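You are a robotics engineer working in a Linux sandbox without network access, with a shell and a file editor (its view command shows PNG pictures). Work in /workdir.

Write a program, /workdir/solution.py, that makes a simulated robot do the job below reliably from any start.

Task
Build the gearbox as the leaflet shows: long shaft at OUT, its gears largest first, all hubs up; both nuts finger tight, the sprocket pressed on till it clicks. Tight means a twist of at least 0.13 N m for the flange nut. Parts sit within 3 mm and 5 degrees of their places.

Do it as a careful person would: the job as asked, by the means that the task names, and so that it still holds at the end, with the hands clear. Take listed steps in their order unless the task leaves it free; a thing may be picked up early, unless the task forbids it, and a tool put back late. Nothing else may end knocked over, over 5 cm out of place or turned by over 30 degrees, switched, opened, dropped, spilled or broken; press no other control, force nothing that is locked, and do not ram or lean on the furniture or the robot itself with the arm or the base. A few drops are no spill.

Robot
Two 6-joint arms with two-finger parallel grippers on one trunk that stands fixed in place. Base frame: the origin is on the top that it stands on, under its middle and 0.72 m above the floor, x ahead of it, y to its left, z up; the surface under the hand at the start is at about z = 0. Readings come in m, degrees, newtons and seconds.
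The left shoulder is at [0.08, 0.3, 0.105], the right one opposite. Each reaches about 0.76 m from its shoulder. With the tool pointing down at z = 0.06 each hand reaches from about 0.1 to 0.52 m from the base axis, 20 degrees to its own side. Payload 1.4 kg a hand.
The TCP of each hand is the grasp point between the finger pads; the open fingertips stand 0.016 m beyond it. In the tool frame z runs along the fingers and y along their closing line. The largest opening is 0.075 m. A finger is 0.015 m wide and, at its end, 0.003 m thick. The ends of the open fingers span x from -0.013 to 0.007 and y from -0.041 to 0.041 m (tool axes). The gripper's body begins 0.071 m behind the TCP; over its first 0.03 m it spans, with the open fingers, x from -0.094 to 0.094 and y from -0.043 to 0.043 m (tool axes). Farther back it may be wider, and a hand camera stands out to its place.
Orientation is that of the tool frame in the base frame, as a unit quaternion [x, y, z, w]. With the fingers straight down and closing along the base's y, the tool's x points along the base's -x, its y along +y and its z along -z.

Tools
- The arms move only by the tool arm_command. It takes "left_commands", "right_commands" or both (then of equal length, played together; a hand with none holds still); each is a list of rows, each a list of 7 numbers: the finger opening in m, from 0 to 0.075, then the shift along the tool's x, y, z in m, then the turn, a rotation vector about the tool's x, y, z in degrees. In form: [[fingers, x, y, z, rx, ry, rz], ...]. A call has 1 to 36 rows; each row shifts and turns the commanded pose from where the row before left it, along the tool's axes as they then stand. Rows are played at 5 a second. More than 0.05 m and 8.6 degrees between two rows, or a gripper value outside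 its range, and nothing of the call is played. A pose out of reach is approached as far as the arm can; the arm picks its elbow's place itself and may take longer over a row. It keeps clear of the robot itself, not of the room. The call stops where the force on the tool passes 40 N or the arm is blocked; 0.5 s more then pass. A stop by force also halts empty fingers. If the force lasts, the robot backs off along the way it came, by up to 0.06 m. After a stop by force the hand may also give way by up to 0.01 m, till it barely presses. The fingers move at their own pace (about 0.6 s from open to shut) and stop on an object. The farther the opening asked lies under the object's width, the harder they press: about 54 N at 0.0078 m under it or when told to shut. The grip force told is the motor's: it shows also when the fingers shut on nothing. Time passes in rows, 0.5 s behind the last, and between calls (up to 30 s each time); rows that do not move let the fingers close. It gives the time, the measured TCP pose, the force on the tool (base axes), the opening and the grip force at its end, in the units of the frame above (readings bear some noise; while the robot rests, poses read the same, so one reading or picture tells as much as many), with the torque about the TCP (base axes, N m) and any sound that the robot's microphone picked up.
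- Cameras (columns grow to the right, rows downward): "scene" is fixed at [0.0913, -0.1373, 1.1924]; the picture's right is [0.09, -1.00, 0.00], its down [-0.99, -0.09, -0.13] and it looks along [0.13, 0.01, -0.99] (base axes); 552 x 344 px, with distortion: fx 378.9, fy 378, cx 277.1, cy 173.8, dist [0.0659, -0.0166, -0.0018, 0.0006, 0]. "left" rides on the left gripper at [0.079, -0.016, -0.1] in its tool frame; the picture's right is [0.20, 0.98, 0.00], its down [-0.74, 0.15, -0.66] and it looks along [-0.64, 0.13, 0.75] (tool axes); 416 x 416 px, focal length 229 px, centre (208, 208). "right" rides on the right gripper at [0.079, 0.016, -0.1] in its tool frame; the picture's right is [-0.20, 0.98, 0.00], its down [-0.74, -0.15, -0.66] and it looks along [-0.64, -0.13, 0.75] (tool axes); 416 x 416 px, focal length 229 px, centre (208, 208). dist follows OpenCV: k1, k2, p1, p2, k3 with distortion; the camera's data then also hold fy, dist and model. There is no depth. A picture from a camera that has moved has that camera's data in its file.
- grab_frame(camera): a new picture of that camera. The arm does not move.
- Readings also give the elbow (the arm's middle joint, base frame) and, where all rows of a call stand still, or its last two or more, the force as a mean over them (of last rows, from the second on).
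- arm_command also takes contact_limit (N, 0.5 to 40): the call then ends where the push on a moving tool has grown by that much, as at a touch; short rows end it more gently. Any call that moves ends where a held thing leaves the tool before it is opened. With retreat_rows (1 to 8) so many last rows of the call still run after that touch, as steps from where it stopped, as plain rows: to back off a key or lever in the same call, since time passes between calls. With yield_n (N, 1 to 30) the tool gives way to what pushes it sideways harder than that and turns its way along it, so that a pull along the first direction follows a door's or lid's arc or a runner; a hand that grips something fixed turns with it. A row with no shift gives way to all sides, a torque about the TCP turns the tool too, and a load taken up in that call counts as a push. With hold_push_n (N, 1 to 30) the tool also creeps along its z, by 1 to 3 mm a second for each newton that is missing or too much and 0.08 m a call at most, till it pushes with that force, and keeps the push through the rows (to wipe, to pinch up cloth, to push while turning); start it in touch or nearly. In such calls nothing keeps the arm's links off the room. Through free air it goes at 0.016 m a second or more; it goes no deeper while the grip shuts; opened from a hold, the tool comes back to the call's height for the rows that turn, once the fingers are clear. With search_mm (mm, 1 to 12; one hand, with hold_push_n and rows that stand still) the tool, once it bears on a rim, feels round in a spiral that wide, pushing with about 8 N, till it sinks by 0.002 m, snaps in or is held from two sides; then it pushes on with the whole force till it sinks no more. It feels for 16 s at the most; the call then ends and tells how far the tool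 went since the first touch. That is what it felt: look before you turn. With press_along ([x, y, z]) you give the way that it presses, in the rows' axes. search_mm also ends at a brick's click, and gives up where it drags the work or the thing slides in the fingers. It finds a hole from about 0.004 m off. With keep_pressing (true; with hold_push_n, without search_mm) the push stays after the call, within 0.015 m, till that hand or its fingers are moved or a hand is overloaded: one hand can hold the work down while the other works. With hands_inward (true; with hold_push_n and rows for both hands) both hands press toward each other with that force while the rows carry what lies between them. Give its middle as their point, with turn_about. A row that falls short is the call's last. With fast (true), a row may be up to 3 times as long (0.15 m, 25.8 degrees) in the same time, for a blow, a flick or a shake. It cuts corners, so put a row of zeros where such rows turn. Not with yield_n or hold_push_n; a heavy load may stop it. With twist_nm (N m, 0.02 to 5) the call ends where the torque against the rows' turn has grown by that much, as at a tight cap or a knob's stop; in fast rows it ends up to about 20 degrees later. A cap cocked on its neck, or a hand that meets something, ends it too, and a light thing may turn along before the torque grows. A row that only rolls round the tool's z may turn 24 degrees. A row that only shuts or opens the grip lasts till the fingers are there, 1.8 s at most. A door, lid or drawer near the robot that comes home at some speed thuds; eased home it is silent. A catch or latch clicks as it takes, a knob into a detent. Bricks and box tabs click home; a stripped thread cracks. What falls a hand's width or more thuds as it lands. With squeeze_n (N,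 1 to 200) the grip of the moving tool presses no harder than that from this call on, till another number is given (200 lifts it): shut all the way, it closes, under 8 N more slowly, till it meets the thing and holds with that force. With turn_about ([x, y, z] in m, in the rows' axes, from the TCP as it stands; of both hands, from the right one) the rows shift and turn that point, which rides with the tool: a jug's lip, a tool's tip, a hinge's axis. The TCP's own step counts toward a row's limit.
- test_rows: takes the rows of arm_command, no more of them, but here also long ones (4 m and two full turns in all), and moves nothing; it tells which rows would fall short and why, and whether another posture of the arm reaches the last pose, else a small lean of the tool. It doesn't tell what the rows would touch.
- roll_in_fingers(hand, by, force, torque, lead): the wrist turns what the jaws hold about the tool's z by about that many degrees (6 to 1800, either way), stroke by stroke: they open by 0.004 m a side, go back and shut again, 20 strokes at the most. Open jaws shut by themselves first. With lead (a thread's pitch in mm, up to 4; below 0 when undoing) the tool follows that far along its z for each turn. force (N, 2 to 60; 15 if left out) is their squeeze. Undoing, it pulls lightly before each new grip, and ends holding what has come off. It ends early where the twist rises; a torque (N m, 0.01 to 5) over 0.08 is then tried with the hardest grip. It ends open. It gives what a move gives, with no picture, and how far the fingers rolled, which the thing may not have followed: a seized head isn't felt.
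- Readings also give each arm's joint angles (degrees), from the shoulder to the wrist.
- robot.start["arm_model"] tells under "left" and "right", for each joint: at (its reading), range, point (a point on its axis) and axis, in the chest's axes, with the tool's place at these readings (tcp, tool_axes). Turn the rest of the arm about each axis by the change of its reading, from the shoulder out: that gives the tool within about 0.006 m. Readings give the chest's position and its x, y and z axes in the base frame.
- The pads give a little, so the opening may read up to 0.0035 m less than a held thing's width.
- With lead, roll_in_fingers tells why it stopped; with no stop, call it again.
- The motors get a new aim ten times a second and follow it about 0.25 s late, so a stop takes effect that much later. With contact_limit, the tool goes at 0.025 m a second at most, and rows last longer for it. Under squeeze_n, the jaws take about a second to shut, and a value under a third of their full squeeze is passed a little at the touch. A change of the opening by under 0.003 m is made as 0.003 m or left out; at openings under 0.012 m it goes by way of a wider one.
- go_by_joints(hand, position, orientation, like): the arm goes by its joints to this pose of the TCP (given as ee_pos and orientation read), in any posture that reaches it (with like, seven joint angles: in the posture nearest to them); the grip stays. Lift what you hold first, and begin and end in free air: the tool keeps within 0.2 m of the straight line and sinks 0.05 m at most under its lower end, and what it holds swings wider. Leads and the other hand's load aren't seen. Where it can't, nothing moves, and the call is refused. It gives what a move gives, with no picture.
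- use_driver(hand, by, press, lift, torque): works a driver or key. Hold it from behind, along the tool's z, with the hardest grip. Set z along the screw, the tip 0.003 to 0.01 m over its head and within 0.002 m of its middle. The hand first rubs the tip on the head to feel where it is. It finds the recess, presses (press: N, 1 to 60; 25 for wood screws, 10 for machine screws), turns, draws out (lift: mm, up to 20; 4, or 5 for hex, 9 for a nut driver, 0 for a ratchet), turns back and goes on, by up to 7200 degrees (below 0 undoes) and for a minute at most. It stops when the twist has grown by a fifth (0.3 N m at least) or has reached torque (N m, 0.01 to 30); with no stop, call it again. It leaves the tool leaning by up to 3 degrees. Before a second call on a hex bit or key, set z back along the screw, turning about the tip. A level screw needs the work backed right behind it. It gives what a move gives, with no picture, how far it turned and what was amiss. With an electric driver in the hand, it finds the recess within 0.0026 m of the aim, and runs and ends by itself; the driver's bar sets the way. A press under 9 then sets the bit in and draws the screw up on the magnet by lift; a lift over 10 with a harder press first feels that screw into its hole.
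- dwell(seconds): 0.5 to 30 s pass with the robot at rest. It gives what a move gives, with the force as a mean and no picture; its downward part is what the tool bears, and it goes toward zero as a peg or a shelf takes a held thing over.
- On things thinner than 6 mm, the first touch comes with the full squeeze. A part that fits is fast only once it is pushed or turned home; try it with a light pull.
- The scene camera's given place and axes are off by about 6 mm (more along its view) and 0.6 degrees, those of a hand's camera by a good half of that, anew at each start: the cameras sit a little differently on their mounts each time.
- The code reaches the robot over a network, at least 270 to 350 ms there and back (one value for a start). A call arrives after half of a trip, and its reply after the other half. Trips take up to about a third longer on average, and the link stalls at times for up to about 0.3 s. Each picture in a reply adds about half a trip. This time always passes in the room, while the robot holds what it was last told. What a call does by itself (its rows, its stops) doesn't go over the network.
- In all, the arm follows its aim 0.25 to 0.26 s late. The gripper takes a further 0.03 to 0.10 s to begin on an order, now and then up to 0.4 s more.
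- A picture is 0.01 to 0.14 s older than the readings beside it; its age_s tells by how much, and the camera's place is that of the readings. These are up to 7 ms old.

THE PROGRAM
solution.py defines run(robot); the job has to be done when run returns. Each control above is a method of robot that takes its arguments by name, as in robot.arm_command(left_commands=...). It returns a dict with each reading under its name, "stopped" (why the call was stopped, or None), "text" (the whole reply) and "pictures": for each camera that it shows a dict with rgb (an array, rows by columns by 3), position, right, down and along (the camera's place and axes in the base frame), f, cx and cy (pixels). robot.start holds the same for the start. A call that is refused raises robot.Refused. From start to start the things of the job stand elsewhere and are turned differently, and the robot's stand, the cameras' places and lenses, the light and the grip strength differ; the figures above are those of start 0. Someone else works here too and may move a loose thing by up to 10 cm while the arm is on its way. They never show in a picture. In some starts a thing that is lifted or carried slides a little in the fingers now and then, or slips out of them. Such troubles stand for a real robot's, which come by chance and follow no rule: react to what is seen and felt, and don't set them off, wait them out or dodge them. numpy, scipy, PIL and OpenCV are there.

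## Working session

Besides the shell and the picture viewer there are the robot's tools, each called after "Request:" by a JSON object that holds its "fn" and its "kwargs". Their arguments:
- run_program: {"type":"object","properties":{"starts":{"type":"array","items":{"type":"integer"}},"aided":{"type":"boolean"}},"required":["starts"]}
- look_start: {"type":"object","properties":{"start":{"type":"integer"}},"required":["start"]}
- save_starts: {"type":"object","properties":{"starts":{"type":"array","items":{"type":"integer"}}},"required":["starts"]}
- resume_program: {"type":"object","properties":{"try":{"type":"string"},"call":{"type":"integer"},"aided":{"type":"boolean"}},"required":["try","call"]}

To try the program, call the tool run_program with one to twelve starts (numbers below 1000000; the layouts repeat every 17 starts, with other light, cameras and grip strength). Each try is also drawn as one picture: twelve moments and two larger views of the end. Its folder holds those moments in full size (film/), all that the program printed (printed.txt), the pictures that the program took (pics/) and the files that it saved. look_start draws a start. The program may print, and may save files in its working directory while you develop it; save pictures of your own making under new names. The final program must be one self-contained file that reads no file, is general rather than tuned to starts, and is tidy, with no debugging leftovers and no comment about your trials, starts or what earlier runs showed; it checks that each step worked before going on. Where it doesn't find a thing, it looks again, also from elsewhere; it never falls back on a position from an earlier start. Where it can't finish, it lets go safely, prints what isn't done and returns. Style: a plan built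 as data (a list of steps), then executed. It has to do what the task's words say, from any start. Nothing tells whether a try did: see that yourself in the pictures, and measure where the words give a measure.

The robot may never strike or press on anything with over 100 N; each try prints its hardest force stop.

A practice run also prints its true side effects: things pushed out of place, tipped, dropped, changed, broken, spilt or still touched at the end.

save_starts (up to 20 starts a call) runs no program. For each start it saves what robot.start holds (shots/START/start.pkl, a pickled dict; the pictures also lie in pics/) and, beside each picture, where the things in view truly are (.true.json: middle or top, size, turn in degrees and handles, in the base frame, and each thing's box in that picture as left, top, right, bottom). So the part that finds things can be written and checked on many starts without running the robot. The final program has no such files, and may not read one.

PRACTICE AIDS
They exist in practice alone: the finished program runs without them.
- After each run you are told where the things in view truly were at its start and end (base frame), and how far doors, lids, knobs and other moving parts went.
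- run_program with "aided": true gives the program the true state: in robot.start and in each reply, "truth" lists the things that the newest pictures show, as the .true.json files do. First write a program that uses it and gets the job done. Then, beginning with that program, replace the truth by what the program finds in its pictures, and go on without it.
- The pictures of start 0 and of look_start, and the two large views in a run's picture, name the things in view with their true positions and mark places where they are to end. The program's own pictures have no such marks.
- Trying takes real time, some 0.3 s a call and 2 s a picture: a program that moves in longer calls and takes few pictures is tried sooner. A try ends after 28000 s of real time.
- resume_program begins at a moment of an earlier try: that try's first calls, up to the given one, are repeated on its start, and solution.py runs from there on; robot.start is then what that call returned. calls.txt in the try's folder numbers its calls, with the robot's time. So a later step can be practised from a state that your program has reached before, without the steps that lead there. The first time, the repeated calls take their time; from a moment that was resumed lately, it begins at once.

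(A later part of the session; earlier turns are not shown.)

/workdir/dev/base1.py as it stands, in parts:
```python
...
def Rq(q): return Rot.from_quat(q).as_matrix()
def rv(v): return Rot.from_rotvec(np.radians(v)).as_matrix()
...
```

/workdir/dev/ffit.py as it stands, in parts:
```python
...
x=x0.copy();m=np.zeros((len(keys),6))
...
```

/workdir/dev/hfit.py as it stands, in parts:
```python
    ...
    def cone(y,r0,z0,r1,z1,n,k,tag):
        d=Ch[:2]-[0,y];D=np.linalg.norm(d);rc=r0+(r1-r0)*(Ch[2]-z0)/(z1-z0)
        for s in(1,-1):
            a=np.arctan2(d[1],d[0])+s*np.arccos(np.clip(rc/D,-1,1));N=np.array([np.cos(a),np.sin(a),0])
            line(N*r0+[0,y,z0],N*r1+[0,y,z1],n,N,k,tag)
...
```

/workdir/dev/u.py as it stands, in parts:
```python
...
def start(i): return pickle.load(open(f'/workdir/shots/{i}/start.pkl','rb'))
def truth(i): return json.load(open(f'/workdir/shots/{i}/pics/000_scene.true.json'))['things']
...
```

View /workdir/v/b.png

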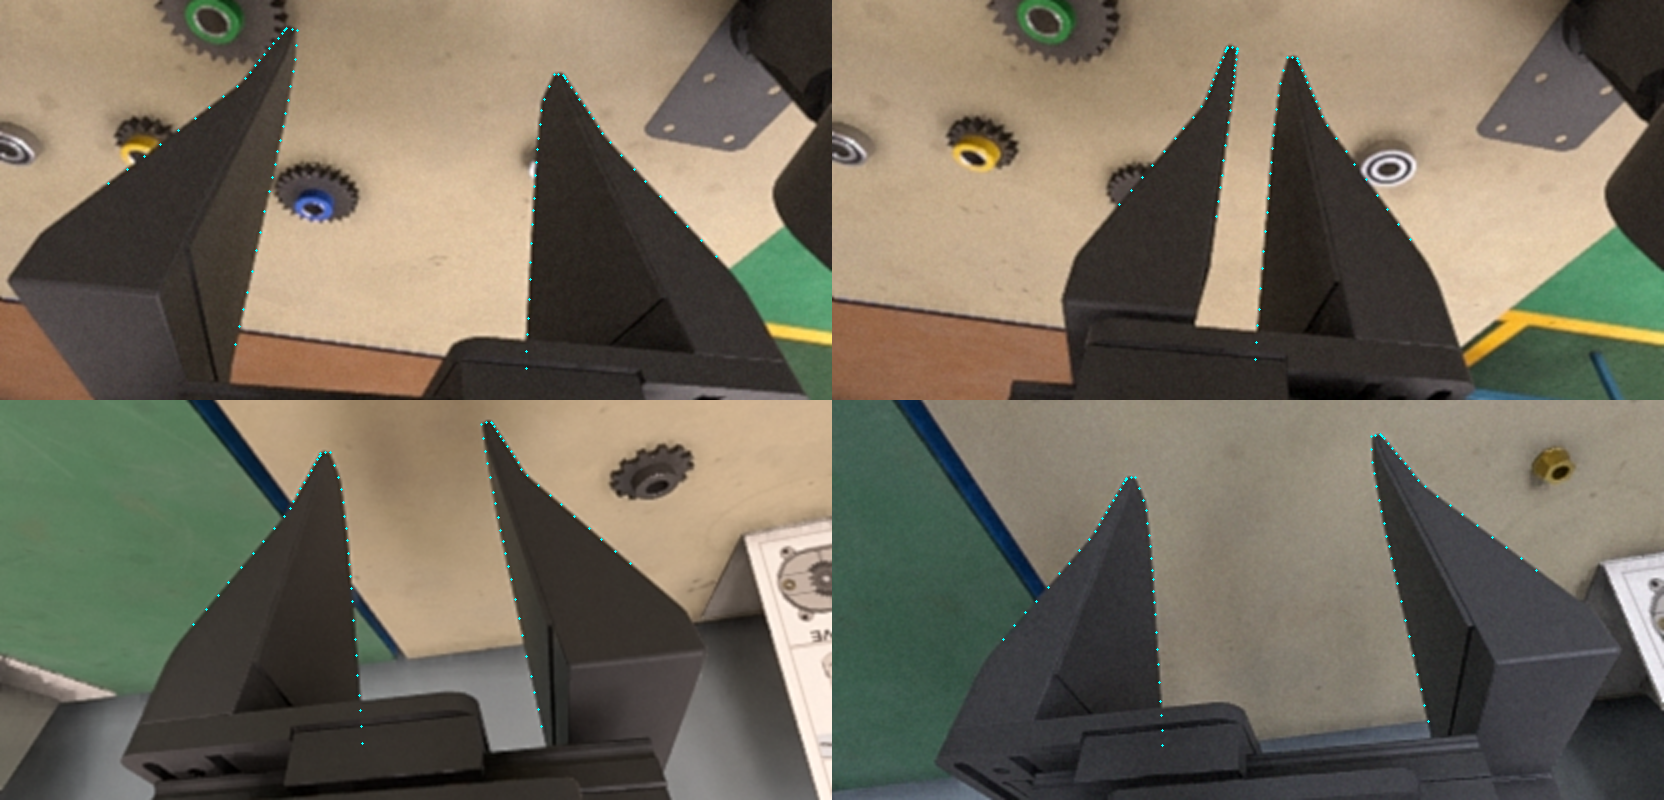

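```bash
cd /workdir
python3 -c "
import sys;sys.path.insert(0,'dev')
from u import *
from base1 import *
L=pickle.load(open('runs/006_start4/log.pkl','rb'))
for l in L[::2]:
    c=l['pic'];p,R=l['pose'];print(l['hand'],l['tag'],(R.T@(c['position']-p)*1e3).round(1),R.T@c['along'])
s=start(4)
for h in('left','right'):
    c=s['pictures'][h];R=Rq(s[h+'_orientation']);print(h,R.T@(c['position']-s[h+'_ee_pos'])*1e3)
for i in range(17):
    t=truth(i);a=[x for x in t if 'long' in x['name']][0];b=[x for x in t if 'short' in x['name']][0];l=[x for x in t if 'leaf' in x['name']]
    if l:
        M=rv([0,0,a['yaw']+90]);print(i,M.T@(np.array(l[0]['centre'])-(np.array(a['centre'])+b['centre'])/2),l[0]['yaw']-a['yaw'])
"
```

```text
left w [ 78.6 -16.9 -99.5] [-0.6448  0.1321  0.7529]
left w [ 78.4 -16.8 -99.7] [-0.6435  0.1317  0.754 ]
left w [ 78.4 -16.8 -99.7] [-0.6434  0.132   0.754 ]
right g [  78.7   15.7 -100.2] [-0.6434 -0.1324  0.754 ]
right g [ 78.1  16.4 -99.6] [-0.6434 -0.1332  0.7538]
right g [ 78.3  16.5 -99.7] [-0.6433 -0.1336  0.7539]
right g [ 78.5  16.6 -99.7] [-0.6433 -0.1338  0.7538]
right nut [  78.5   16.2 -100. ] [-0.644  -0.1327  0.7535]
right sprocket [  79.3   16.  -100.4] [-0.6446 -0.132   0.753 ]
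right sprocket [  78.5   16.3 -100.2] [-0.6426 -0.134   0.7544]
right w [  79.    16.7 -100.3] [-0.6441 -0.1334  0.7531]
right w [  79.    16.7 -100.2] [-0.6439 -0.1335  0.7534]
right w [  79.2   16.6 -100.2] [-0.6443 -0.1335  0.7529]
left [ 78.267  -15.6923 -99.7883]
right [  79.2974   16.3611 -100.2613]
0 [ 0.148  -0.193   0.0685] -7.0
3 [ 0.164  -0.151   0.0685] 3.0
12 [ 0.175  -0.18    0.0685] -3.0
13 [ 0.1835 -0.2139  0.0685] -1.0
```

```bash
mkdir -p /workdir/src; cd /workdir; df -h . | tail -1; cat > src/a_geometry.py <<'EOF'
"""Builds the gearbox of the leaflet with a two-armed robot.

The arms' readings are degrees off, so every picture of a hand camera is matched
against outline models of the fingers, the housing and the parts. One Kalman
filter learns from these matches where the things are and how each arm errs, and
all moves are planned in the true frame that results. The job itself is the
list PLAN at the end of the file.
"""
import itertools
from dataclasses import dataclass
from typing import Callable

import cv2
import numpy as np
from scipy.spatial.transform import Rotation

MM = 1e-3
DEG = np.pi / 180
SIDES = ("left", "right")
X, Y, Z = np.eye(3)
DOWN = np.diag([-1.0, 1.0, -1.0])


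class Trouble(Exception):
    """A step did not work as it should."""


# ------------------------------------------------------------------ geometry

def turn(vector):
    """Rotation matrix of a rotation vector."""
    return cv2.Rodrigues(np.asarray(vector, float))[0]


def turn_vector(matrix):
    return Rotation.from_matrix(matrix).as_rotvec()


def frame(axes=np.eye(3), origin=(0, 0, 0)):
    pose = np.eye(4)
    pose[:3, :3], pose[:3, 3] = axes, origin
    return pose


def inverse(pose):
    return frame(pose[:3, :3].T, -pose[:3, :3].T @ pose[:3, 3])


def carry(pose, points):
    return np.asarray(points) @ pose[:3, :3].T + pose[:3, 3]


def shifted(pose, shift):
    return frame(pose[:3, :3], pose[:3, 3] + shift)


def twisted(pose, twist):
    """The pose turned about its own origin and shifted, both in its parent's axes."""
    return frame(turn(twist[:3]) @ pose[:3, :3], pose[:3, 3] + twist[3:])


def twist_between(first, second):
    return np.r_[turn_vector(second[:3, :3] @ first[:3, :3].T), second[:3, 3] - first[:3, 3]]


def between(first, second, count):
    """Evenly spaced poses after the first, up to the second."""
    twist = twist_between(first, second)
    return [twisted(first, twist * step / count) for step in range(1, count + 1)]


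def upright(position, yaw=0.0):
    return frame(turn(yaw * Z), position)


def tool_axes(yaw, tilt):
    """Fingers down, then tilted about their level closing line toward the heading yaw."""
    return turn(yaw * Z) @ turn(-tilt * Y) @ DOWN


def heading(vector):
    return np.arctan2(vector[1], vector[0])


def level(yaw):
    return np.array([np.cos(yaw), np.sin(yaw), 0.0])


def wrap(angle, period=2 * np.pi):
    return (angle + period / 2) % period - period / 2


def length(vectors):
    return np.linalg.norm(vectors, axis=-1)


def lean_of(pose):
    return np.arccos(np.clip(pose[2, 2], -1, 1))


def lever(offset):
    """Takes a twist about one point to the twist about the point that far from it."""
    matrix = np.eye(6)
    matrix[3:, :3] = np.cross(np.eye(3), offset).T
    return matrix


def both_parts(axes):
    return np.kron(np.eye(2), axes)


class Linkage:
    """Kinematics of one arm; its joints are swing, shoulder, elbow, pitch, lean and roll."""

    MOVING = [0, 1, 3, 4, 5, 6]
    AXES = np.array([Z, Y, Y, Y, X, Z])
    SQUARE = np.array([0, 0, 90, 90, 90, 0]) * DEG
    MASSES = np.array([1.4, 1.0, 0.4, 0.4, 0.9])

    def __init__(self, start, side):
        model = start["arm_model"][side]
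        points, axes, at, ranges = (np.array(model[key], float)[self.MOVING] for key in ("point", "axis", "at", "range"))
        moved, spots, self.signs = frame(origin=start["chest position"]), [], np.ones(6)
        for joint in range(6):
            spots.append(carry(moved, points[joint]))
            self.signs[joint] = np.sign(moved[:3, :3] @ axes[joint] @ self.AXES[joint])
            spin = turn(axes[joint] / length(axes[joint]) * (self.SQUARE[joint] - at[joint] * DEG))
            moved = moved @ frame(spin, points[joint] - spin @ points[joint])
        base, shoulder, elbow, pitch, lean, roll = spots
        wrist = np.array([roll[0], base[1], lean[2]])
        self.base = np.array([base[0], base[1], shoulder[2]])
        chain = [self.base, shoulder, elbow, pitch, wrist, wrist, carry(moved, model["tcp"])]
        self.links = np.diff(chain, axis=0) * [1, 0, 1]
        self.limits = np.sort((ranges * DEG - self.SQUARE[:, None]) * self.signs[:, None])
        self.straight = -np.arctan2(self.links[2, 0], self.links[2, 2])

    def from_reading(self, degrees):
        return (np.array(degrees)[self.MOVING] * DEG - self.SQUARE) * self.signs

    def forward(self, joints):
        """The tool's pose, the joints' places followed by the TCP, and the joints' axes."""
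        axes, spots, hinges = np.eye(3), [self.base], []
        for angle, axis, link in zip(joints, self.AXES, self.links):
            hinges.append(axes @ axis)
            axes = axes @ turn(angle * axis)
            spots.append(spots[-1] + axes @ link)
        return frame(axes @ DOWN, spots[-1]), np.array(spots), np.array(hinges)

    def solve(self, pose):
        """The joints for a pose, with the arm stretched toward it if it is too far."""
        axes = pose[:3, :3] @ DOWN
        wrist = pose[:3, 3] - axes @ self.links[5] - self.base
        swing = heading(wrist)
        rest = turn(-swing * Z) @ axes
        slope = np.arctan2(rest[0, 2], rest[2, 2])
        out, _, up = np.array([length(wrist[:2]), 0, wrist[2]]) - self.links[0] - turn(slope * Y) @ self.links[3]
        upper, fore, span = length(self.links[1]), length(self.links[2]), np.hypot(out, up)
        bend = np.arccos(np.clip((span ** 2 - upper ** 2 - fore ** 2) / (2 * upper * fore), -1, 1))
        shoulder = np.arctan2(out, up) - np.arctan2(fore * np.sin(bend), upper + fore * np.cos(bend))
        elbow = bend + self.straight
        return np.array([swing, shoulder, elbow, slope - shoulder - elbow,
                         -np.arcsin(np.clip(rest[1, 2], -1, 1)), np.arctan2(rest[1, 0], rest[1, 1])])

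    def slack(self, joints):
        """The least angle left to a joint's end or to the stretched arm."""
        ends = np.minimum(joints - self.limits[:, 0], self.limits[:, 1] - joints)
        return min(ends.min(), (joints[2] - self.straight - 8 * DEG) / 3)

    def loads(self, spots, hinges):
        """The torque of the arm's own weight about each joint."""
        middles = np.array([(spots[1] + spots[2]) / 2, (spots[2] + spots[3]) / 2, spots[3], spots[4],
                            spots[5] - hinges[5] * 0.075 + 0.15 * (spots[6] - spots[5] + hinges[5] * 0.166)])
        arms = np.cross(middles[None] - spots[:6, None], -9.81 * Z * self.MASSES[:, None])
        borne = np.arange(1, 6)[None] >= np.arange(6)[:, None]
        return np.einsum("jmk,jm,jk->j", arms, borne, hinges)
EOF
cat > src/b_shapes.py <<'EOF'


# -------------------------------------------------------------------- shapes
# Shapes are given in mm, with the origin in the middle of the thing's foot. An edge
# point is a row: place, tangent, outward normal, and the contrast (inside minus outside,
# in brightness, red over green and blue over yellow; last, as a bright line).

LIGHT, DARK = np.array([1.0, 0, 0, 0]), np.array([-1.0, 0, 0, 0])
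STEEL, RIDGE = np.array([0, 0, 1.5, 0]), np.array([0, 0, 0, 1.0])
BRASS, BRONZE = np.array([0, 0, -0.7, 0]), np.array([0, 0.3, -0.5, 0])
TINTS = {"red": np.array([0, 0.6, 0, 0]), "yellow": np.array([0.2, 0, -0.5, 0]),
         "blue": np.array([0, -0.2, 0.6, 0]), "green": np.array([0, -0.7, 0, 0])}

SEAT_Y, SEAT_TOP, SEAT_FLOOR = 25, 24.8, 16.5
POST_Y, POST_TOP, STUD_TOP = 88, 110, 137.5
BEARING_TALL, GEAR_TALL, TEETH_TALL, HUB = 11, 19, 12, 13.2
SHAFT_PIN, COLLAR_TOP, SHAFT_RADIUS = 14, 17, 7.5
BRIDGE_TALL, NUT_TALL, FLANGE_TALL, NUT_FLAT = 12, 12, 2, 7.5
SPROCKET_TALL, SPROCKET_DISC, SPROCKET_HUB = 15, 5, 13
RACK_Y, RACK_TOP, RACK_HALF = 28, 20, (18, 50)


def edge_rows(places, tangents, normals, contrast):
    places = np.asarray(places, float) * MM
    return np.hstack([np.broadcast_to(part, (len(places), np.shape(part)[-1]))
                      for part in (places, tangents, normals, contrast)])


def circle(middle, radius, contrast, eye=None, facing=(-1, 1)):
    """A level circle; with an eye, only the arc whose normal faces it within these cosines."""
    angles = np.linspace(0, 2 * np.pi, int(np.clip(2.6 * radius, 16, 48)), endpoint=False)
    normals = np.c_[np.cos(angles), np.sin(angles), 0 * angles]
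    if eye is not None:
        sight = eye - middle - radius * normals
        cosine = (normals * sight).sum(1) / length(sight)
        normals = normals[(cosine >= facing[0]) & (cosine <= facing[1])]
    return edge_rows(middle + radius * normals, np.cross(Z, normals), normals, contrast)


def line(first, second, outward, contrast, spacing=3.0):
    span = np.subtract(second, first)
    count = max(1, round(length(span) / spacing))
    return edge_rows(first + np.outer((np.arange(count) + 0.5) / count, span), span / length(span), outward, contrast)


def flanks(foot, top, radii, contrast, eye):
    """The two side lines of an upright cone."""
    sight = (eye - foot) * [1, 1, 0]
    radius = radii[0] + (radii[1] - radii[0]) * (eye[2] - foot[2]) / (top - foot[2])
    spread = np.arccos(np.clip(radius / length(sight), -1, 1))
    normals = [level(heading(sight) + sign * spread) for sign in (1, -1)]
    return np.vstack([line(foot + radii[0] * normal, foot + (top - foot[2]) * Z + radii[1] * normal, normal, contrast)
                      for normal in normals])


def drum(foot, top, radius, contrast, eye):
    """The outline of an upright cylinder."""
    return np.vstack([circle(foot * [1, 1, 0] + top * Z, radius, contrast, eye, (-1, 0.05)),
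                      circle(foot, radius, contrast, eye, (0.05, 1)), flanks(foot, top, (radius, radius), contrast, eye)])


def prism(corners, foot, top, contrast, eye, spacing=3.0):
    """The outline of an upright prism whose corners run anticlockwise."""
    rows = []
    for first, second in zip(corners, np.roll(corners, -1, 0)):
        normal = np.cross(second - first, Z) / length(second - first)
        height = foot if normal @ (eye - first) > 0 else top
        if height is not None:
            rows.append(line(first + height * Z, second + height * Z, normal, contrast, spacing))
    return np.vstack(rows) if rows else np.zeros((0, 13))


def housing_edges(eye):
    rim = [np.array([59 * np.cos(angle), 45 + 59 * np.sin(angle), 29.2]) for angle in np.linspace(0, np.pi / 2, 5)]
    rows = []
    for sign in (1, -1):
        seat, post = sign * SEAT_Y * Y, sign * POST_Y * Y
        rows += [circle(seat + SEAT_TOP * Z, 23.3, LIGHT), circle(seat + SEAT_TOP * Z, 17.8, DARK, eye, (-1, 0.05)),
                 circle(seat + SEAT_FLOOR * Z, 11.7, DARK, eye, (-1, 0.2)),
                 flanks(post + 40 * Z, POST_TOP, (14.6, 11.8), DARK, eye),
                 circle(post + POST_TOP * Z, 11.8, STEEL, eye, (-1, 0)),
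                 circle(post + STUD_TOP * Z, 4.2, STEEL, eye, (-1, 0.05))]
        for end in (1, -1):
            corners = [corner * [end, sign, 1] for corner in [rim[0] * [1, 0, 1]] + rim]
            rows += [line(first, second, [end, sign, 0], RIDGE) for first, second in zip(corners, corners[1:])]
            rows.append(line(seat + [28 * end, 0, 18], seat + [48 * end, 0, 18], Y, RIDGE))
            if end * eye[0] > 40:
                rows.append(circle(np.array([63.7 * end, 78.2 * sign, 16.2]), 5, DARK, eye, (-1, 0.05)))
    return np.vstack(rows)


def rack_edges(eye):
    corners = np.array([[1, -1, 0], [1, 1, 0], [-1, 1, 0], [-1, -1, 0]]) * [*RACK_HALF, 0]
    return prism(corners, 0, RACK_TOP, 2 * BRONZE, eye)


def bearing_edges(eye):
    top = BEARING_TALL * Z
    return np.vstack([circle(top, 14.35, DARK), circle(top, 11.05, LIGHT), circle(top, 17.3, STEEL, eye, (-1, 0))])


def shaft_edges(tall):
    def edges(eye):
        return np.vstack([circle(COLLAR_TOP * Z, 11.7, STEEL), circle(tall * Z, 6.4, STEEL)])
    return edges


def gear_edges(colour):
    def edges(eye):
        return np.vstack([drum(TEETH_TALL * Z, GEAR_TALL, HUB, TINTS[colour], eye), circle(GEAR_TALL * Z, 8.4, -TINTS[colour])])
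    return edges


def bridge_edges(eye):
    rows = []
    for sign in (1, -1):
        bush, hole = sign * SEAT_Y * Y + BRIDGE_TALL * Z, sign * POST_Y * Y + BRIDGE_TALL * Z
        rows += [circle(bush, 10.5, BRONZE), circle(hole, 5.5, DARK),
                 line([19 * sign, -80, BRIDGE_TALL], [19 * sign, 80, BRIDGE_TALL], sign * X, STEEL + 0.3 * LIGHT, 5)]
    return np.vstack(rows)


def nut_edges(eye):
    corners = np.array([level(angle) for angle in np.arange(30, 390, 60) * DEG]) * NUT_FLAT / np.cos(30 * DEG)
    return np.vstack([circle(0 * Z, 10.5, BRASS, eye, (0, 1)), circle(FLANGE_TALL * Z, 10.5, BRASS, eye, (-0.3, 0)),
                      circle(NUT_TALL * Z, 4.6, DARK), prism(corners, None, NUT_TALL, BRASS, eye, 2.0)])


def sprocket_edges(eye):
    rows = [circle(SPROCKET_TALL * Z, 7.7, DARK, eye, (-1, -0.1)), circle(SPROCKET_TALL * Z, SPROCKET_HUB, LIGHT, eye, (0.1, 1))]
    for angle in np.arange(0, 360, 30) * DEG:
        for middle, radius, bearing in ((0 * Z, 26, angle + 15 * DEG), (24.5 * level(angle), -4.2, angle - 50 * DEG),
                                        (24.5 * level(angle), -4.2, angle), (24.5 * level(angle), -4.2, angle + 50 * DEG)):
            normal = level(bearing)
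            place = middle + radius * normal
            height = 0 if normal @ (eye - place) > 0 else SPROCKET_DISC
            rows.append(edge_rows([place + height * Z], np.cross(Z, normal), normal, DARK))
    return np.vstack(rows)


FINGER_Z = np.array([13.6, 12, 4, -4, -12, -24, -36, -46, -71])
FINGER_INNER = np.array([-0.2, -0.1, 0.3, 0.7, 1.1, 1.7, 2.3, 2.8, 4.0])
FINGER_OUTER = np.array([2.6, 3.0, 4.4, 5.9, 7.1, 11.9, 16.9, 21.0, 30.0])
FINGER_BACK = np.array([5.0, -3.6, -12.9, -20.7, -27.5, -37.9, -48.2, -56.2, -90.0])
FINGER_FRONT = 7.0


def finger_lines(width, sign):
    """A finger's front outer, front inner and back inner edge in the tool's frame."""
    front, inner, outer = 0 * FINGER_Z + FINGER_FRONT, width / 2 + FINGER_INNER, width / 2 + FINGER_OUTER
    return np.c_[front, sign * outer, FINGER_Z], np.c_[front, sign * inner, FINGER_Z], np.c_[FINGER_BACK, sign * inner, FINGER_Z]


def finger_edges(width):
    def edges(eye):
        rows = []
        for sign in (1, -1):
            outer, front, back = finger_lines(width, sign)
            rows.append(line(outer[0], front[0], X + Z, DARK, 1.0))
            for corners, normal in ((outer[:-1], sign * Y), (back[1:-2], -sign * Y)):
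                rows += [line(first, second, normal, DARK) for first, second in zip(corners, corners[1:])]
        return np.vstack(rows)
    return edges


@dataclass(frozen=True)
class Shape:
    """solids are upright cylinders (x, y, radius, foot, top); period is the turn that leaves it the same."""
    edges: Callable
    solids: tuple = ()
    period: float = 0.0

    @property
    def tall(self):
        return max(solid[4] for solid in self.solids) * MM


def shaft_shape(tall):
    return Shape(shaft_edges(tall), ((0, 0, SHAFT_RADIUS, 0, tall), (0, 0, 12, SHAFT_PIN, COLLAR_TOP)))


def gear_shape(colour, teeth):
    return Shape(gear_edges(colour), ((0, 0, 1.25 * (teeth + 2), 0, TEETH_TALL), (0, 0, HUB, TEETH_TALL, GEAR_TALL)))


TEETH = {"small red gear": 14, "large red gear": 26, "small yellow gear": 16, "large yellow gear": 24,
         "small blue gear": 17, "large blue gear": 23, "small green gear": 15, "large green gear": 25}
POSTS = tuple(solid for y in (POST_Y, -POST_Y)
              for solid in ((0, y, 14.5, 0, 60), (0, y, 12.5, 60, POST_TOP), (0, y, 5, POST_TOP, STUD_TOP)))
SHAPES = {
    "housing": Shape(housing_edges, POSTS, np.pi),
    "rack": Shape(rack_edges, tuple((0, y, 18, 0, RACK_TOP) for y in (-36, -12, 12, 36)), np.pi),
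    "bearing": Shape(bearing_edges, ((0, 0, 17.5, 0, BEARING_TALL),)),
    "long shaft": shaft_shape(128),
    "short shaft": shaft_shape(106),
    "bridge": Shape(bridge_edges, tuple((0, y, 19, 0, BRIDGE_TALL) for y in range(-85, 86, 17)), np.pi),
    "nut": Shape(nut_edges, ((0, 0, 10.5, 0, FLANGE_TALL), (0, 0, NUT_FLAT, FLANGE_TALL, NUT_TALL)), 60 * DEG),
    "sprocket": Shape(sprocket_edges, ((0, 0, 26, 0, SPROCKET_DISC), (0, 0, SPROCKET_HUB, SPROCKET_DISC, SPROCKET_TALL)), 30 * DEG),
    **{name: gear_shape(name.split()[1], teeth) for name, teeth in TEETH.items()},
}
EOF
cat > src/c_vision.py <<'EOF'


# -------------------------------------------------------------------- vision

def sample(image, pixels):
    """Bilinear values of an image at an array of pixels with two leading axes."""
    return cv2.remap(image, (pixels - 0.5).astype(np.float32), None, cv2.INTER_LINEAR, borderMode=cv2.BORDER_REPLICATE)


def hidden_by(points, eye, solids, shrink=0.8 * MM):
    """Which points lie behind one of the upright cylinders, seen from the eye."""
    if not len(solids):
        return np.zeros(len(points), bool)
    sight = (eye - points)[:, None]
    rise = np.where(abs(sight[..., 2]) < 1e-6, 1e-6, sight[..., 2])
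    ends = np.sort([(solids[:, 3] + shrink - points[:, 2:]) / rise, (solids[:, 4] - shrink - points[:, 2:]) / rise], axis=0)
    first, last = np.maximum(ends[0], 0), np.minimum(ends[1], 1)
    offset = solids[None, :, :2] - points[:, None, :2]
    nearest = np.clip((offset * sight[..., :2]).sum(-1) / ((sight[..., :2] ** 2).sum(-1) + 1e-12), first, np.maximum(first, last))
    return ((last > first) & (length(nearest[..., None] * sight[..., :2] - offset) < solids[:, 2] - shrink)).any(1)


class View:
    """A picture in logarithmic brightness and opponent colours, with the camera's pose."""

    def __init__(self, picture, side=None):
        self.side = side
        axes = np.array([picture["right"], picture["down"], picture["along"]]).T
        self.told = frame(Rotation.from_matrix(axes).as_matrix(), picture["position"])
        self.pose = self.told
        self.focal = np.array([picture["f"], picture.get("fy", picture["f"])])
        self.centre = np.array([picture["cx"], picture["cy"]])
        self.distortion = picture.get("dist")
        red, green, blue = cv2.split(np.log(cv2.GaussianBlur(np.float32(picture["rgb"]), (0, 0), 0.7) + 12))
        self.image = cv2.merge([(red + green + blue) / 3, red - green, blue - (red + green) / 2])
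        self.free = np.ones(red.shape, np.float32)

    @property
    def eye(self):
        return self.pose[:3, 3]

    def project(self, points):
        local = (points - self.eye) @ self.pose[:3, :3]
        flat = np.where(local[..., 2:] > 0.01, local[..., :2] / np.maximum(local[..., 2:], 0.01), 9.0)
        if self.distortion is not None:
            k1, k2, p1, p2, k3 = self.distortion
            x, y = np.moveaxis(np.clip(flat, -1.3, 1.3), -1, 0)
            square = x * x + y * y
            gain = 1 + square * (k1 + square * (k2 + square * k3))
            flat = np.stack([x * gain + 2 * p1 * x * y + p2 * (square + 2 * x * x),
                             y * gain + 2 * p2 * x * y + p1 * (square + 2 * y * y)], -1)
        return flat * self.focal + self.centre

    def inside(self, pixels, border=3):
        return ((pixels > border) & (pixels < np.array(self.free.shape[::-1]) - border)).all(-1)

    def shows(self, pixels):
        return self.inside(pixels) & (sample(self.free, np.atleast_2d(pixels)[None] if pixels.ndim < 3 else pixels)
                                      .reshape(pixels.shape[:-1]) > 0.5)

    def hide_gripper(self, tool, width):
        """Blanks out the fingers and the gripper's body."""
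        covered = np.zeros(self.free.shape, np.uint8)
        body = np.array(list(itertools.product((16, -60), (-70, 70), (-69, -80))))
        pieces = [body]
        for sign in (1, -1):
            corners = np.array(finger_lines(width / MM, sign))
            pieces += [corners[:, step:step + 2].reshape(-1, 3) for step in range(len(FINGER_Z) - 1)]
        for piece in pieces:
            cv2.fillConvexPoly(covered, cv2.convexHull(np.int32(self.project(carry(tool, piece * MM)))), 1)
        self.free = np.float32(cv2.dilate(np.maximum.accumulate(covered * (np.arange(len(covered)) > 340)[:, None], 0).astype(np.uint8)
                                          | covered, np.ones((5, 5), np.uint8)) == 0)


@dataclass
class Match:
    """An outline laid on a picture: the twist that fits, its information, and how much of it was found."""
    twist: np.ndarray
    information: np.ndarray
    target: np.ndarray
    share: float
    count: int
    score: float


class Outline:
    """The edge points of a thing that a view should show, and the search for them."""

    STRONG = 0.12

    def __init__(self, view, shape, pose, solids, masked=True):
        self.view, self.shape, self.pose, self.solids, self.masked = view, shape, pose, solids, masked

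    def lay(self, twist):
        """Pixels, normals in the picture, their derivative by the twist, and contrasts."""
        view, pose = self.view, twisted(self.pose, twist)
        eye = carry(inverse(pose), view.eye)
        rows = self.shape.edges(eye / MM)
        rows = rows[~hidden_by(rows[:, :3], eye, np.reshape(self.shape.solids, (-1, 5)) * MM)]
        points = carry(pose, rows[:, :3])
        pixels = view.project(points)
        seen = (view.shows(pixels) if self.masked else view.inside(pixels)) & ~hidden_by(points, view.eye, self.solids, -0.7 * MM)
        rows, points, pixels = rows[seen], points[seen], pixels[seen]
        by_shift = np.stack([view.project(points + 1e-5 * axis) - pixels for axis in (X, Y, Z)], -1) / 1e-5
        along, outward = (np.einsum("nij,nj->ni", by_shift, rows[:, part] @ pose[:3, :3].T) for part in (slice(3, 6), slice(6, 9)))
        normals = along[:, ::-1] * [1, -1] / (length(along)[:, None] + 1e-9)
        normals *= np.sign((normals * outward).sum(1))[:, None]
        derivative = np.concatenate([np.cross((points - pose[:3, 3])[:, None], by_shift), by_shift], -1)
        return pixels, normals, derivative, rows[:, 9:]

    def coarse(self, twist, spread, tries):
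        """The best few twists from sliding the outline over the picture."""
        pixels, normals, derivative, contrasts = self.lay(twist)
        if len(pixels) < 8:
            return []
        mean = derivative.mean(0)
        scatter = mean @ spread @ mean.T + np.eye(2)
        if np.trace(scatter) < 4.5:
            return [twist]
        reach = np.minimum(3.5 * np.sqrt(np.diag(scatter)), 60)
        slides = np.stack(np.meshgrid(*(np.arange(-half, half + 1, 1.5) for half in reach)), -1)
        pick = slice(None, None, 1 + len(pixels) // 160)
        spots, normals, contrasts = slides.reshape(-1, 1, 2) + pixels[pick], normals[pick], contrasts[pick]
        inner, middle, outer = (sample(self.view.image, spots + step * normals) for step in (-2, 0, 2))
        answer = ((inner - outer) * contrasts[:, :3]).sum(-1) + contrasts[:, 3] * (middle - (inner + outer) / 2)[..., 0]
        found = (np.tanh(answer / (2 * self.STRONG)) * self.view.inside(spots)).mean(1).reshape(slides.shape[:2])
        found = np.float32(found - 0.01 * np.einsum("abi,ij,abj->ab", slides, np.linalg.inv(scatter), slides))
        peaks = np.argwhere(found >= cv2.dilate(found, np.ones((5, 5), np.uint8)))
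        peaks = sorted(peaks, key=lambda peak: -found[tuple(peak)])[:tries]
        gain = spread @ mean.T @ np.linalg.inv(scatter - 0.99 * np.eye(2))
        return [twist + gain @ slides[tuple(peak)] for peak in peaks]

    def measure(self, pixels, normals, contrasts, reach):
        """How far along its normal each point's edge lies, and how clear that edge is."""
        steps = np.arange(-reach - 2, reach + 2.1, 0.5)
        spots = pixels[:, None] + steps[:, None] * normals[:, None]
        tangents = normals[:, None, ::-1] * [1, -1]
        profile = sum(sample(self.view.image, spots + step * tangents) for step in (-0.8, 0, 0.8)) / 3
        answer = np.einsum("nsc,nc->ns", profile[:, 3:-5] - profile[:, 5:-3], contrasts[:, :3])
        answer += contrasts[:, 3:] * (profile[:, 4:-4] - (profile[:, :-8] + profile[:, 8:]) / 2)[..., 0]
        steps = steps[4:-4]
        before, here, after = answer[:, :-2], answer[:, 1:-1], answer[:, 2:]
        merit = np.where((here >= before) & (here >= after), here, 0) * np.exp(-0.5 * (steps[1:-1] / reach) ** 2)
        best = (np.arange(len(pixels)), merit.argmax(1))
        offsets = steps[1:-1][best[1]] + 0.25 * (before - after)[best] / np.minimum((before - 2 * here + after)[best], -1e-6)
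        clear = np.where(merit[best] > 0.2 * self.STRONG, np.minimum(here[best] / self.STRONG, 1), 0)
        return np.where(clear > 0, offsets, 0), clear

    def refine(self, twist, spread, reaches):
        for reach in reaches:
            pixels, normals, derivative, contrasts = self.lay(twist)
            if len(pixels) < 8:
                return None
            offsets, clear = self.measure(pixels, normals, contrasts, reach)
            slope = np.einsum("ni,nij->nj", normals, derivative)
            wanted, misses = offsets + slope @ twist, offsets
            for scale in (reach, reach / 2, reach / 4):
                weights = clear / (1 + (misses / scale) ** 2) / 0.6 ** 2
                information, target = slope.T @ (weights[:, None] * slope), slope.T @ (weights * wanted)
                pull = np.linalg.solve(np.eye(6) + information @ spread, target)
                twist = spread @ pull
                misses = wanted - slope @ twist
        found = (np.minimum(2 * clear, 1) * np.exp(-0.5 * (misses / 0.7) ** 2)).sum()
        return Match(twist, information, target, found / len(pixels), len(pixels), found / (len(pixels) + 10) - 0.004 * pull @ twist)

    def match(self, spread, tries=3):
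        """The best fit, given the covariance of the thing's twist against the camera."""
        yaws, period = [0.0], self.shape.period
        axis = self.pose[:3, 2]
        doubt = np.sqrt(max(axis @ spread[:3, :3] @ axis, 0))
        if period and doubt > period / 8:
            yaws = np.arange(-2, 3) * period / 5
        starts = [twist for yaw in yaws for twist in self.coarse(np.r_[yaw * axis, 0, 0, 0], spread, tries if len(yaws) == 1 else 1)]
        matches = [self.refine(twist, spread, (4, 3, 2.5, 2, 1.5, 1.5)) for twist in starts]
        return max((match for match in matches if match), key=lambda match: match.score, default=None)
EOF
cat > dev/build.py <<'EOF'
import glob,sys
src=''.join(open(f).read() for f in sorted(glob.glob('/workdir/src/*.py')))
open('/workdir/dev/core.py','w').write(src)
out=src+''.join('\n\n'+open('/workdir/dev/'+t).read() for t in sys.argv[1:])
open('/workdir/solution.py','w').write(out)
EOF
python3 dev/build.py; cat > dev/t1.py <<'EOF'
import sys;sys.path.insert(0,'dev')
from u import *
from core import *
for i in (0,4,9):
    s=start(i)
    for h in SIDES:
        k=Linkage(s,h);q=k.from_reading(s[h+'_joint angles']);T,sp,hi=k.forward(q)
        print(T[:3,3]-s[h+'_ee_pos'],turn_vector(T[:3,:3]@Rotation.from_quat(s[h+'_orientation']).as_matrix().T)/DEG,(k.solve(T)-q).max(),k.slack(q)/DEG,k.loads(sp,hi))
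print(k.links,k.limits/DEG,k.straight/DEG)
q=np.array([.3,.2,.1,-.8,.4,.7]);print(k.solve(k.forward(q)[0]))
EOF
python3 dev/t1.py
```

```text
/dev/vda        252G  1.5G   80G   2% /
[0.0001 0.0001 0.0002] [ 0.0355 -0.0153  0.0013] 6.339356060092172e-06 5.099999999999988 [ 0.      9.1104  5.3335 -0.0831  0.0027 -0.0002]
[0.0002 0.0003 0.    ] [-0.027   0.0138 -0.0444] 8.236579807013866e-05 6.599999999999984 [ 0.      9.1296  5.365  -0.0564  0.007  -0.0006]
[-0.0001 -0.0002  0.0002] [ 0.0007  0.0409 -0.0265] 4.638378135352755e-05 9.2 [ 0.      5.7898  5.4206 -0.0134 -0.0522  0.0008]
[-0.     -0.0005 -0.0003] [-0.0404  0.0265 -0.1165] 0.0002398373938601317 5.099999999999988 [ 0.      9.1279  5.3247 -0.0969 -0.0027  0.0002]
[-0.0002 -0.0002  0.    ] [0.0327 0.043  0.0007] 0.0002607201664714953 8.900000000000006 [ 0.      9.1285  5.3667 -0.0721  0.0027 -0.0002]
[0.0001 0.0002 0.0004] [ 0.0682 -0.076   0.0174] 0.00014540716513156138 26.699999999999992 [ 0.      2.8247  6.0078  0.7256 -0.0005  0.0003]
[[ 0.02   -0.      0.    ]
 [ 0.      0.      0.264 ]
 [ 0.245   0.      0.06  ]
 [ 0.     -0.     -0.074 ]
 [ 0.      0.      0.    ]
 [-0.044  -0.     -0.1663]] [[-148.  173.]
 [ -88.  118.]
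 [ -88.   85.]
 [-178.   -2.]
 [ -88.   88.]
 [-118.  118.]] -76.23675633570468
[ 0.3     0.2001  0.0999 -0.8     0.4     0.7   ]
```

```bash
cd /workdir; ls; wc -l src/*.py dev/*.py
```

```text
dev
pics
runs
shots
solution.py
src
start0
v
  175 src/a_geometry.py
  200 src/b_shapes.py
  175 src/c_vision.py
   68 dev/ba.py
   29 dev/base0.py
   50 dev/base1.py
    5 dev/build.py
  550 dev/core.py
   52 dev/ffit.py
   89 dev/hfit.py
   18 dev/kin0.py
   18 dev/m2.py
   15 dev/m3.py
   47 dev/meas.py
   10 dev/t1.py
   24 dev/u.py
 1525 total
```

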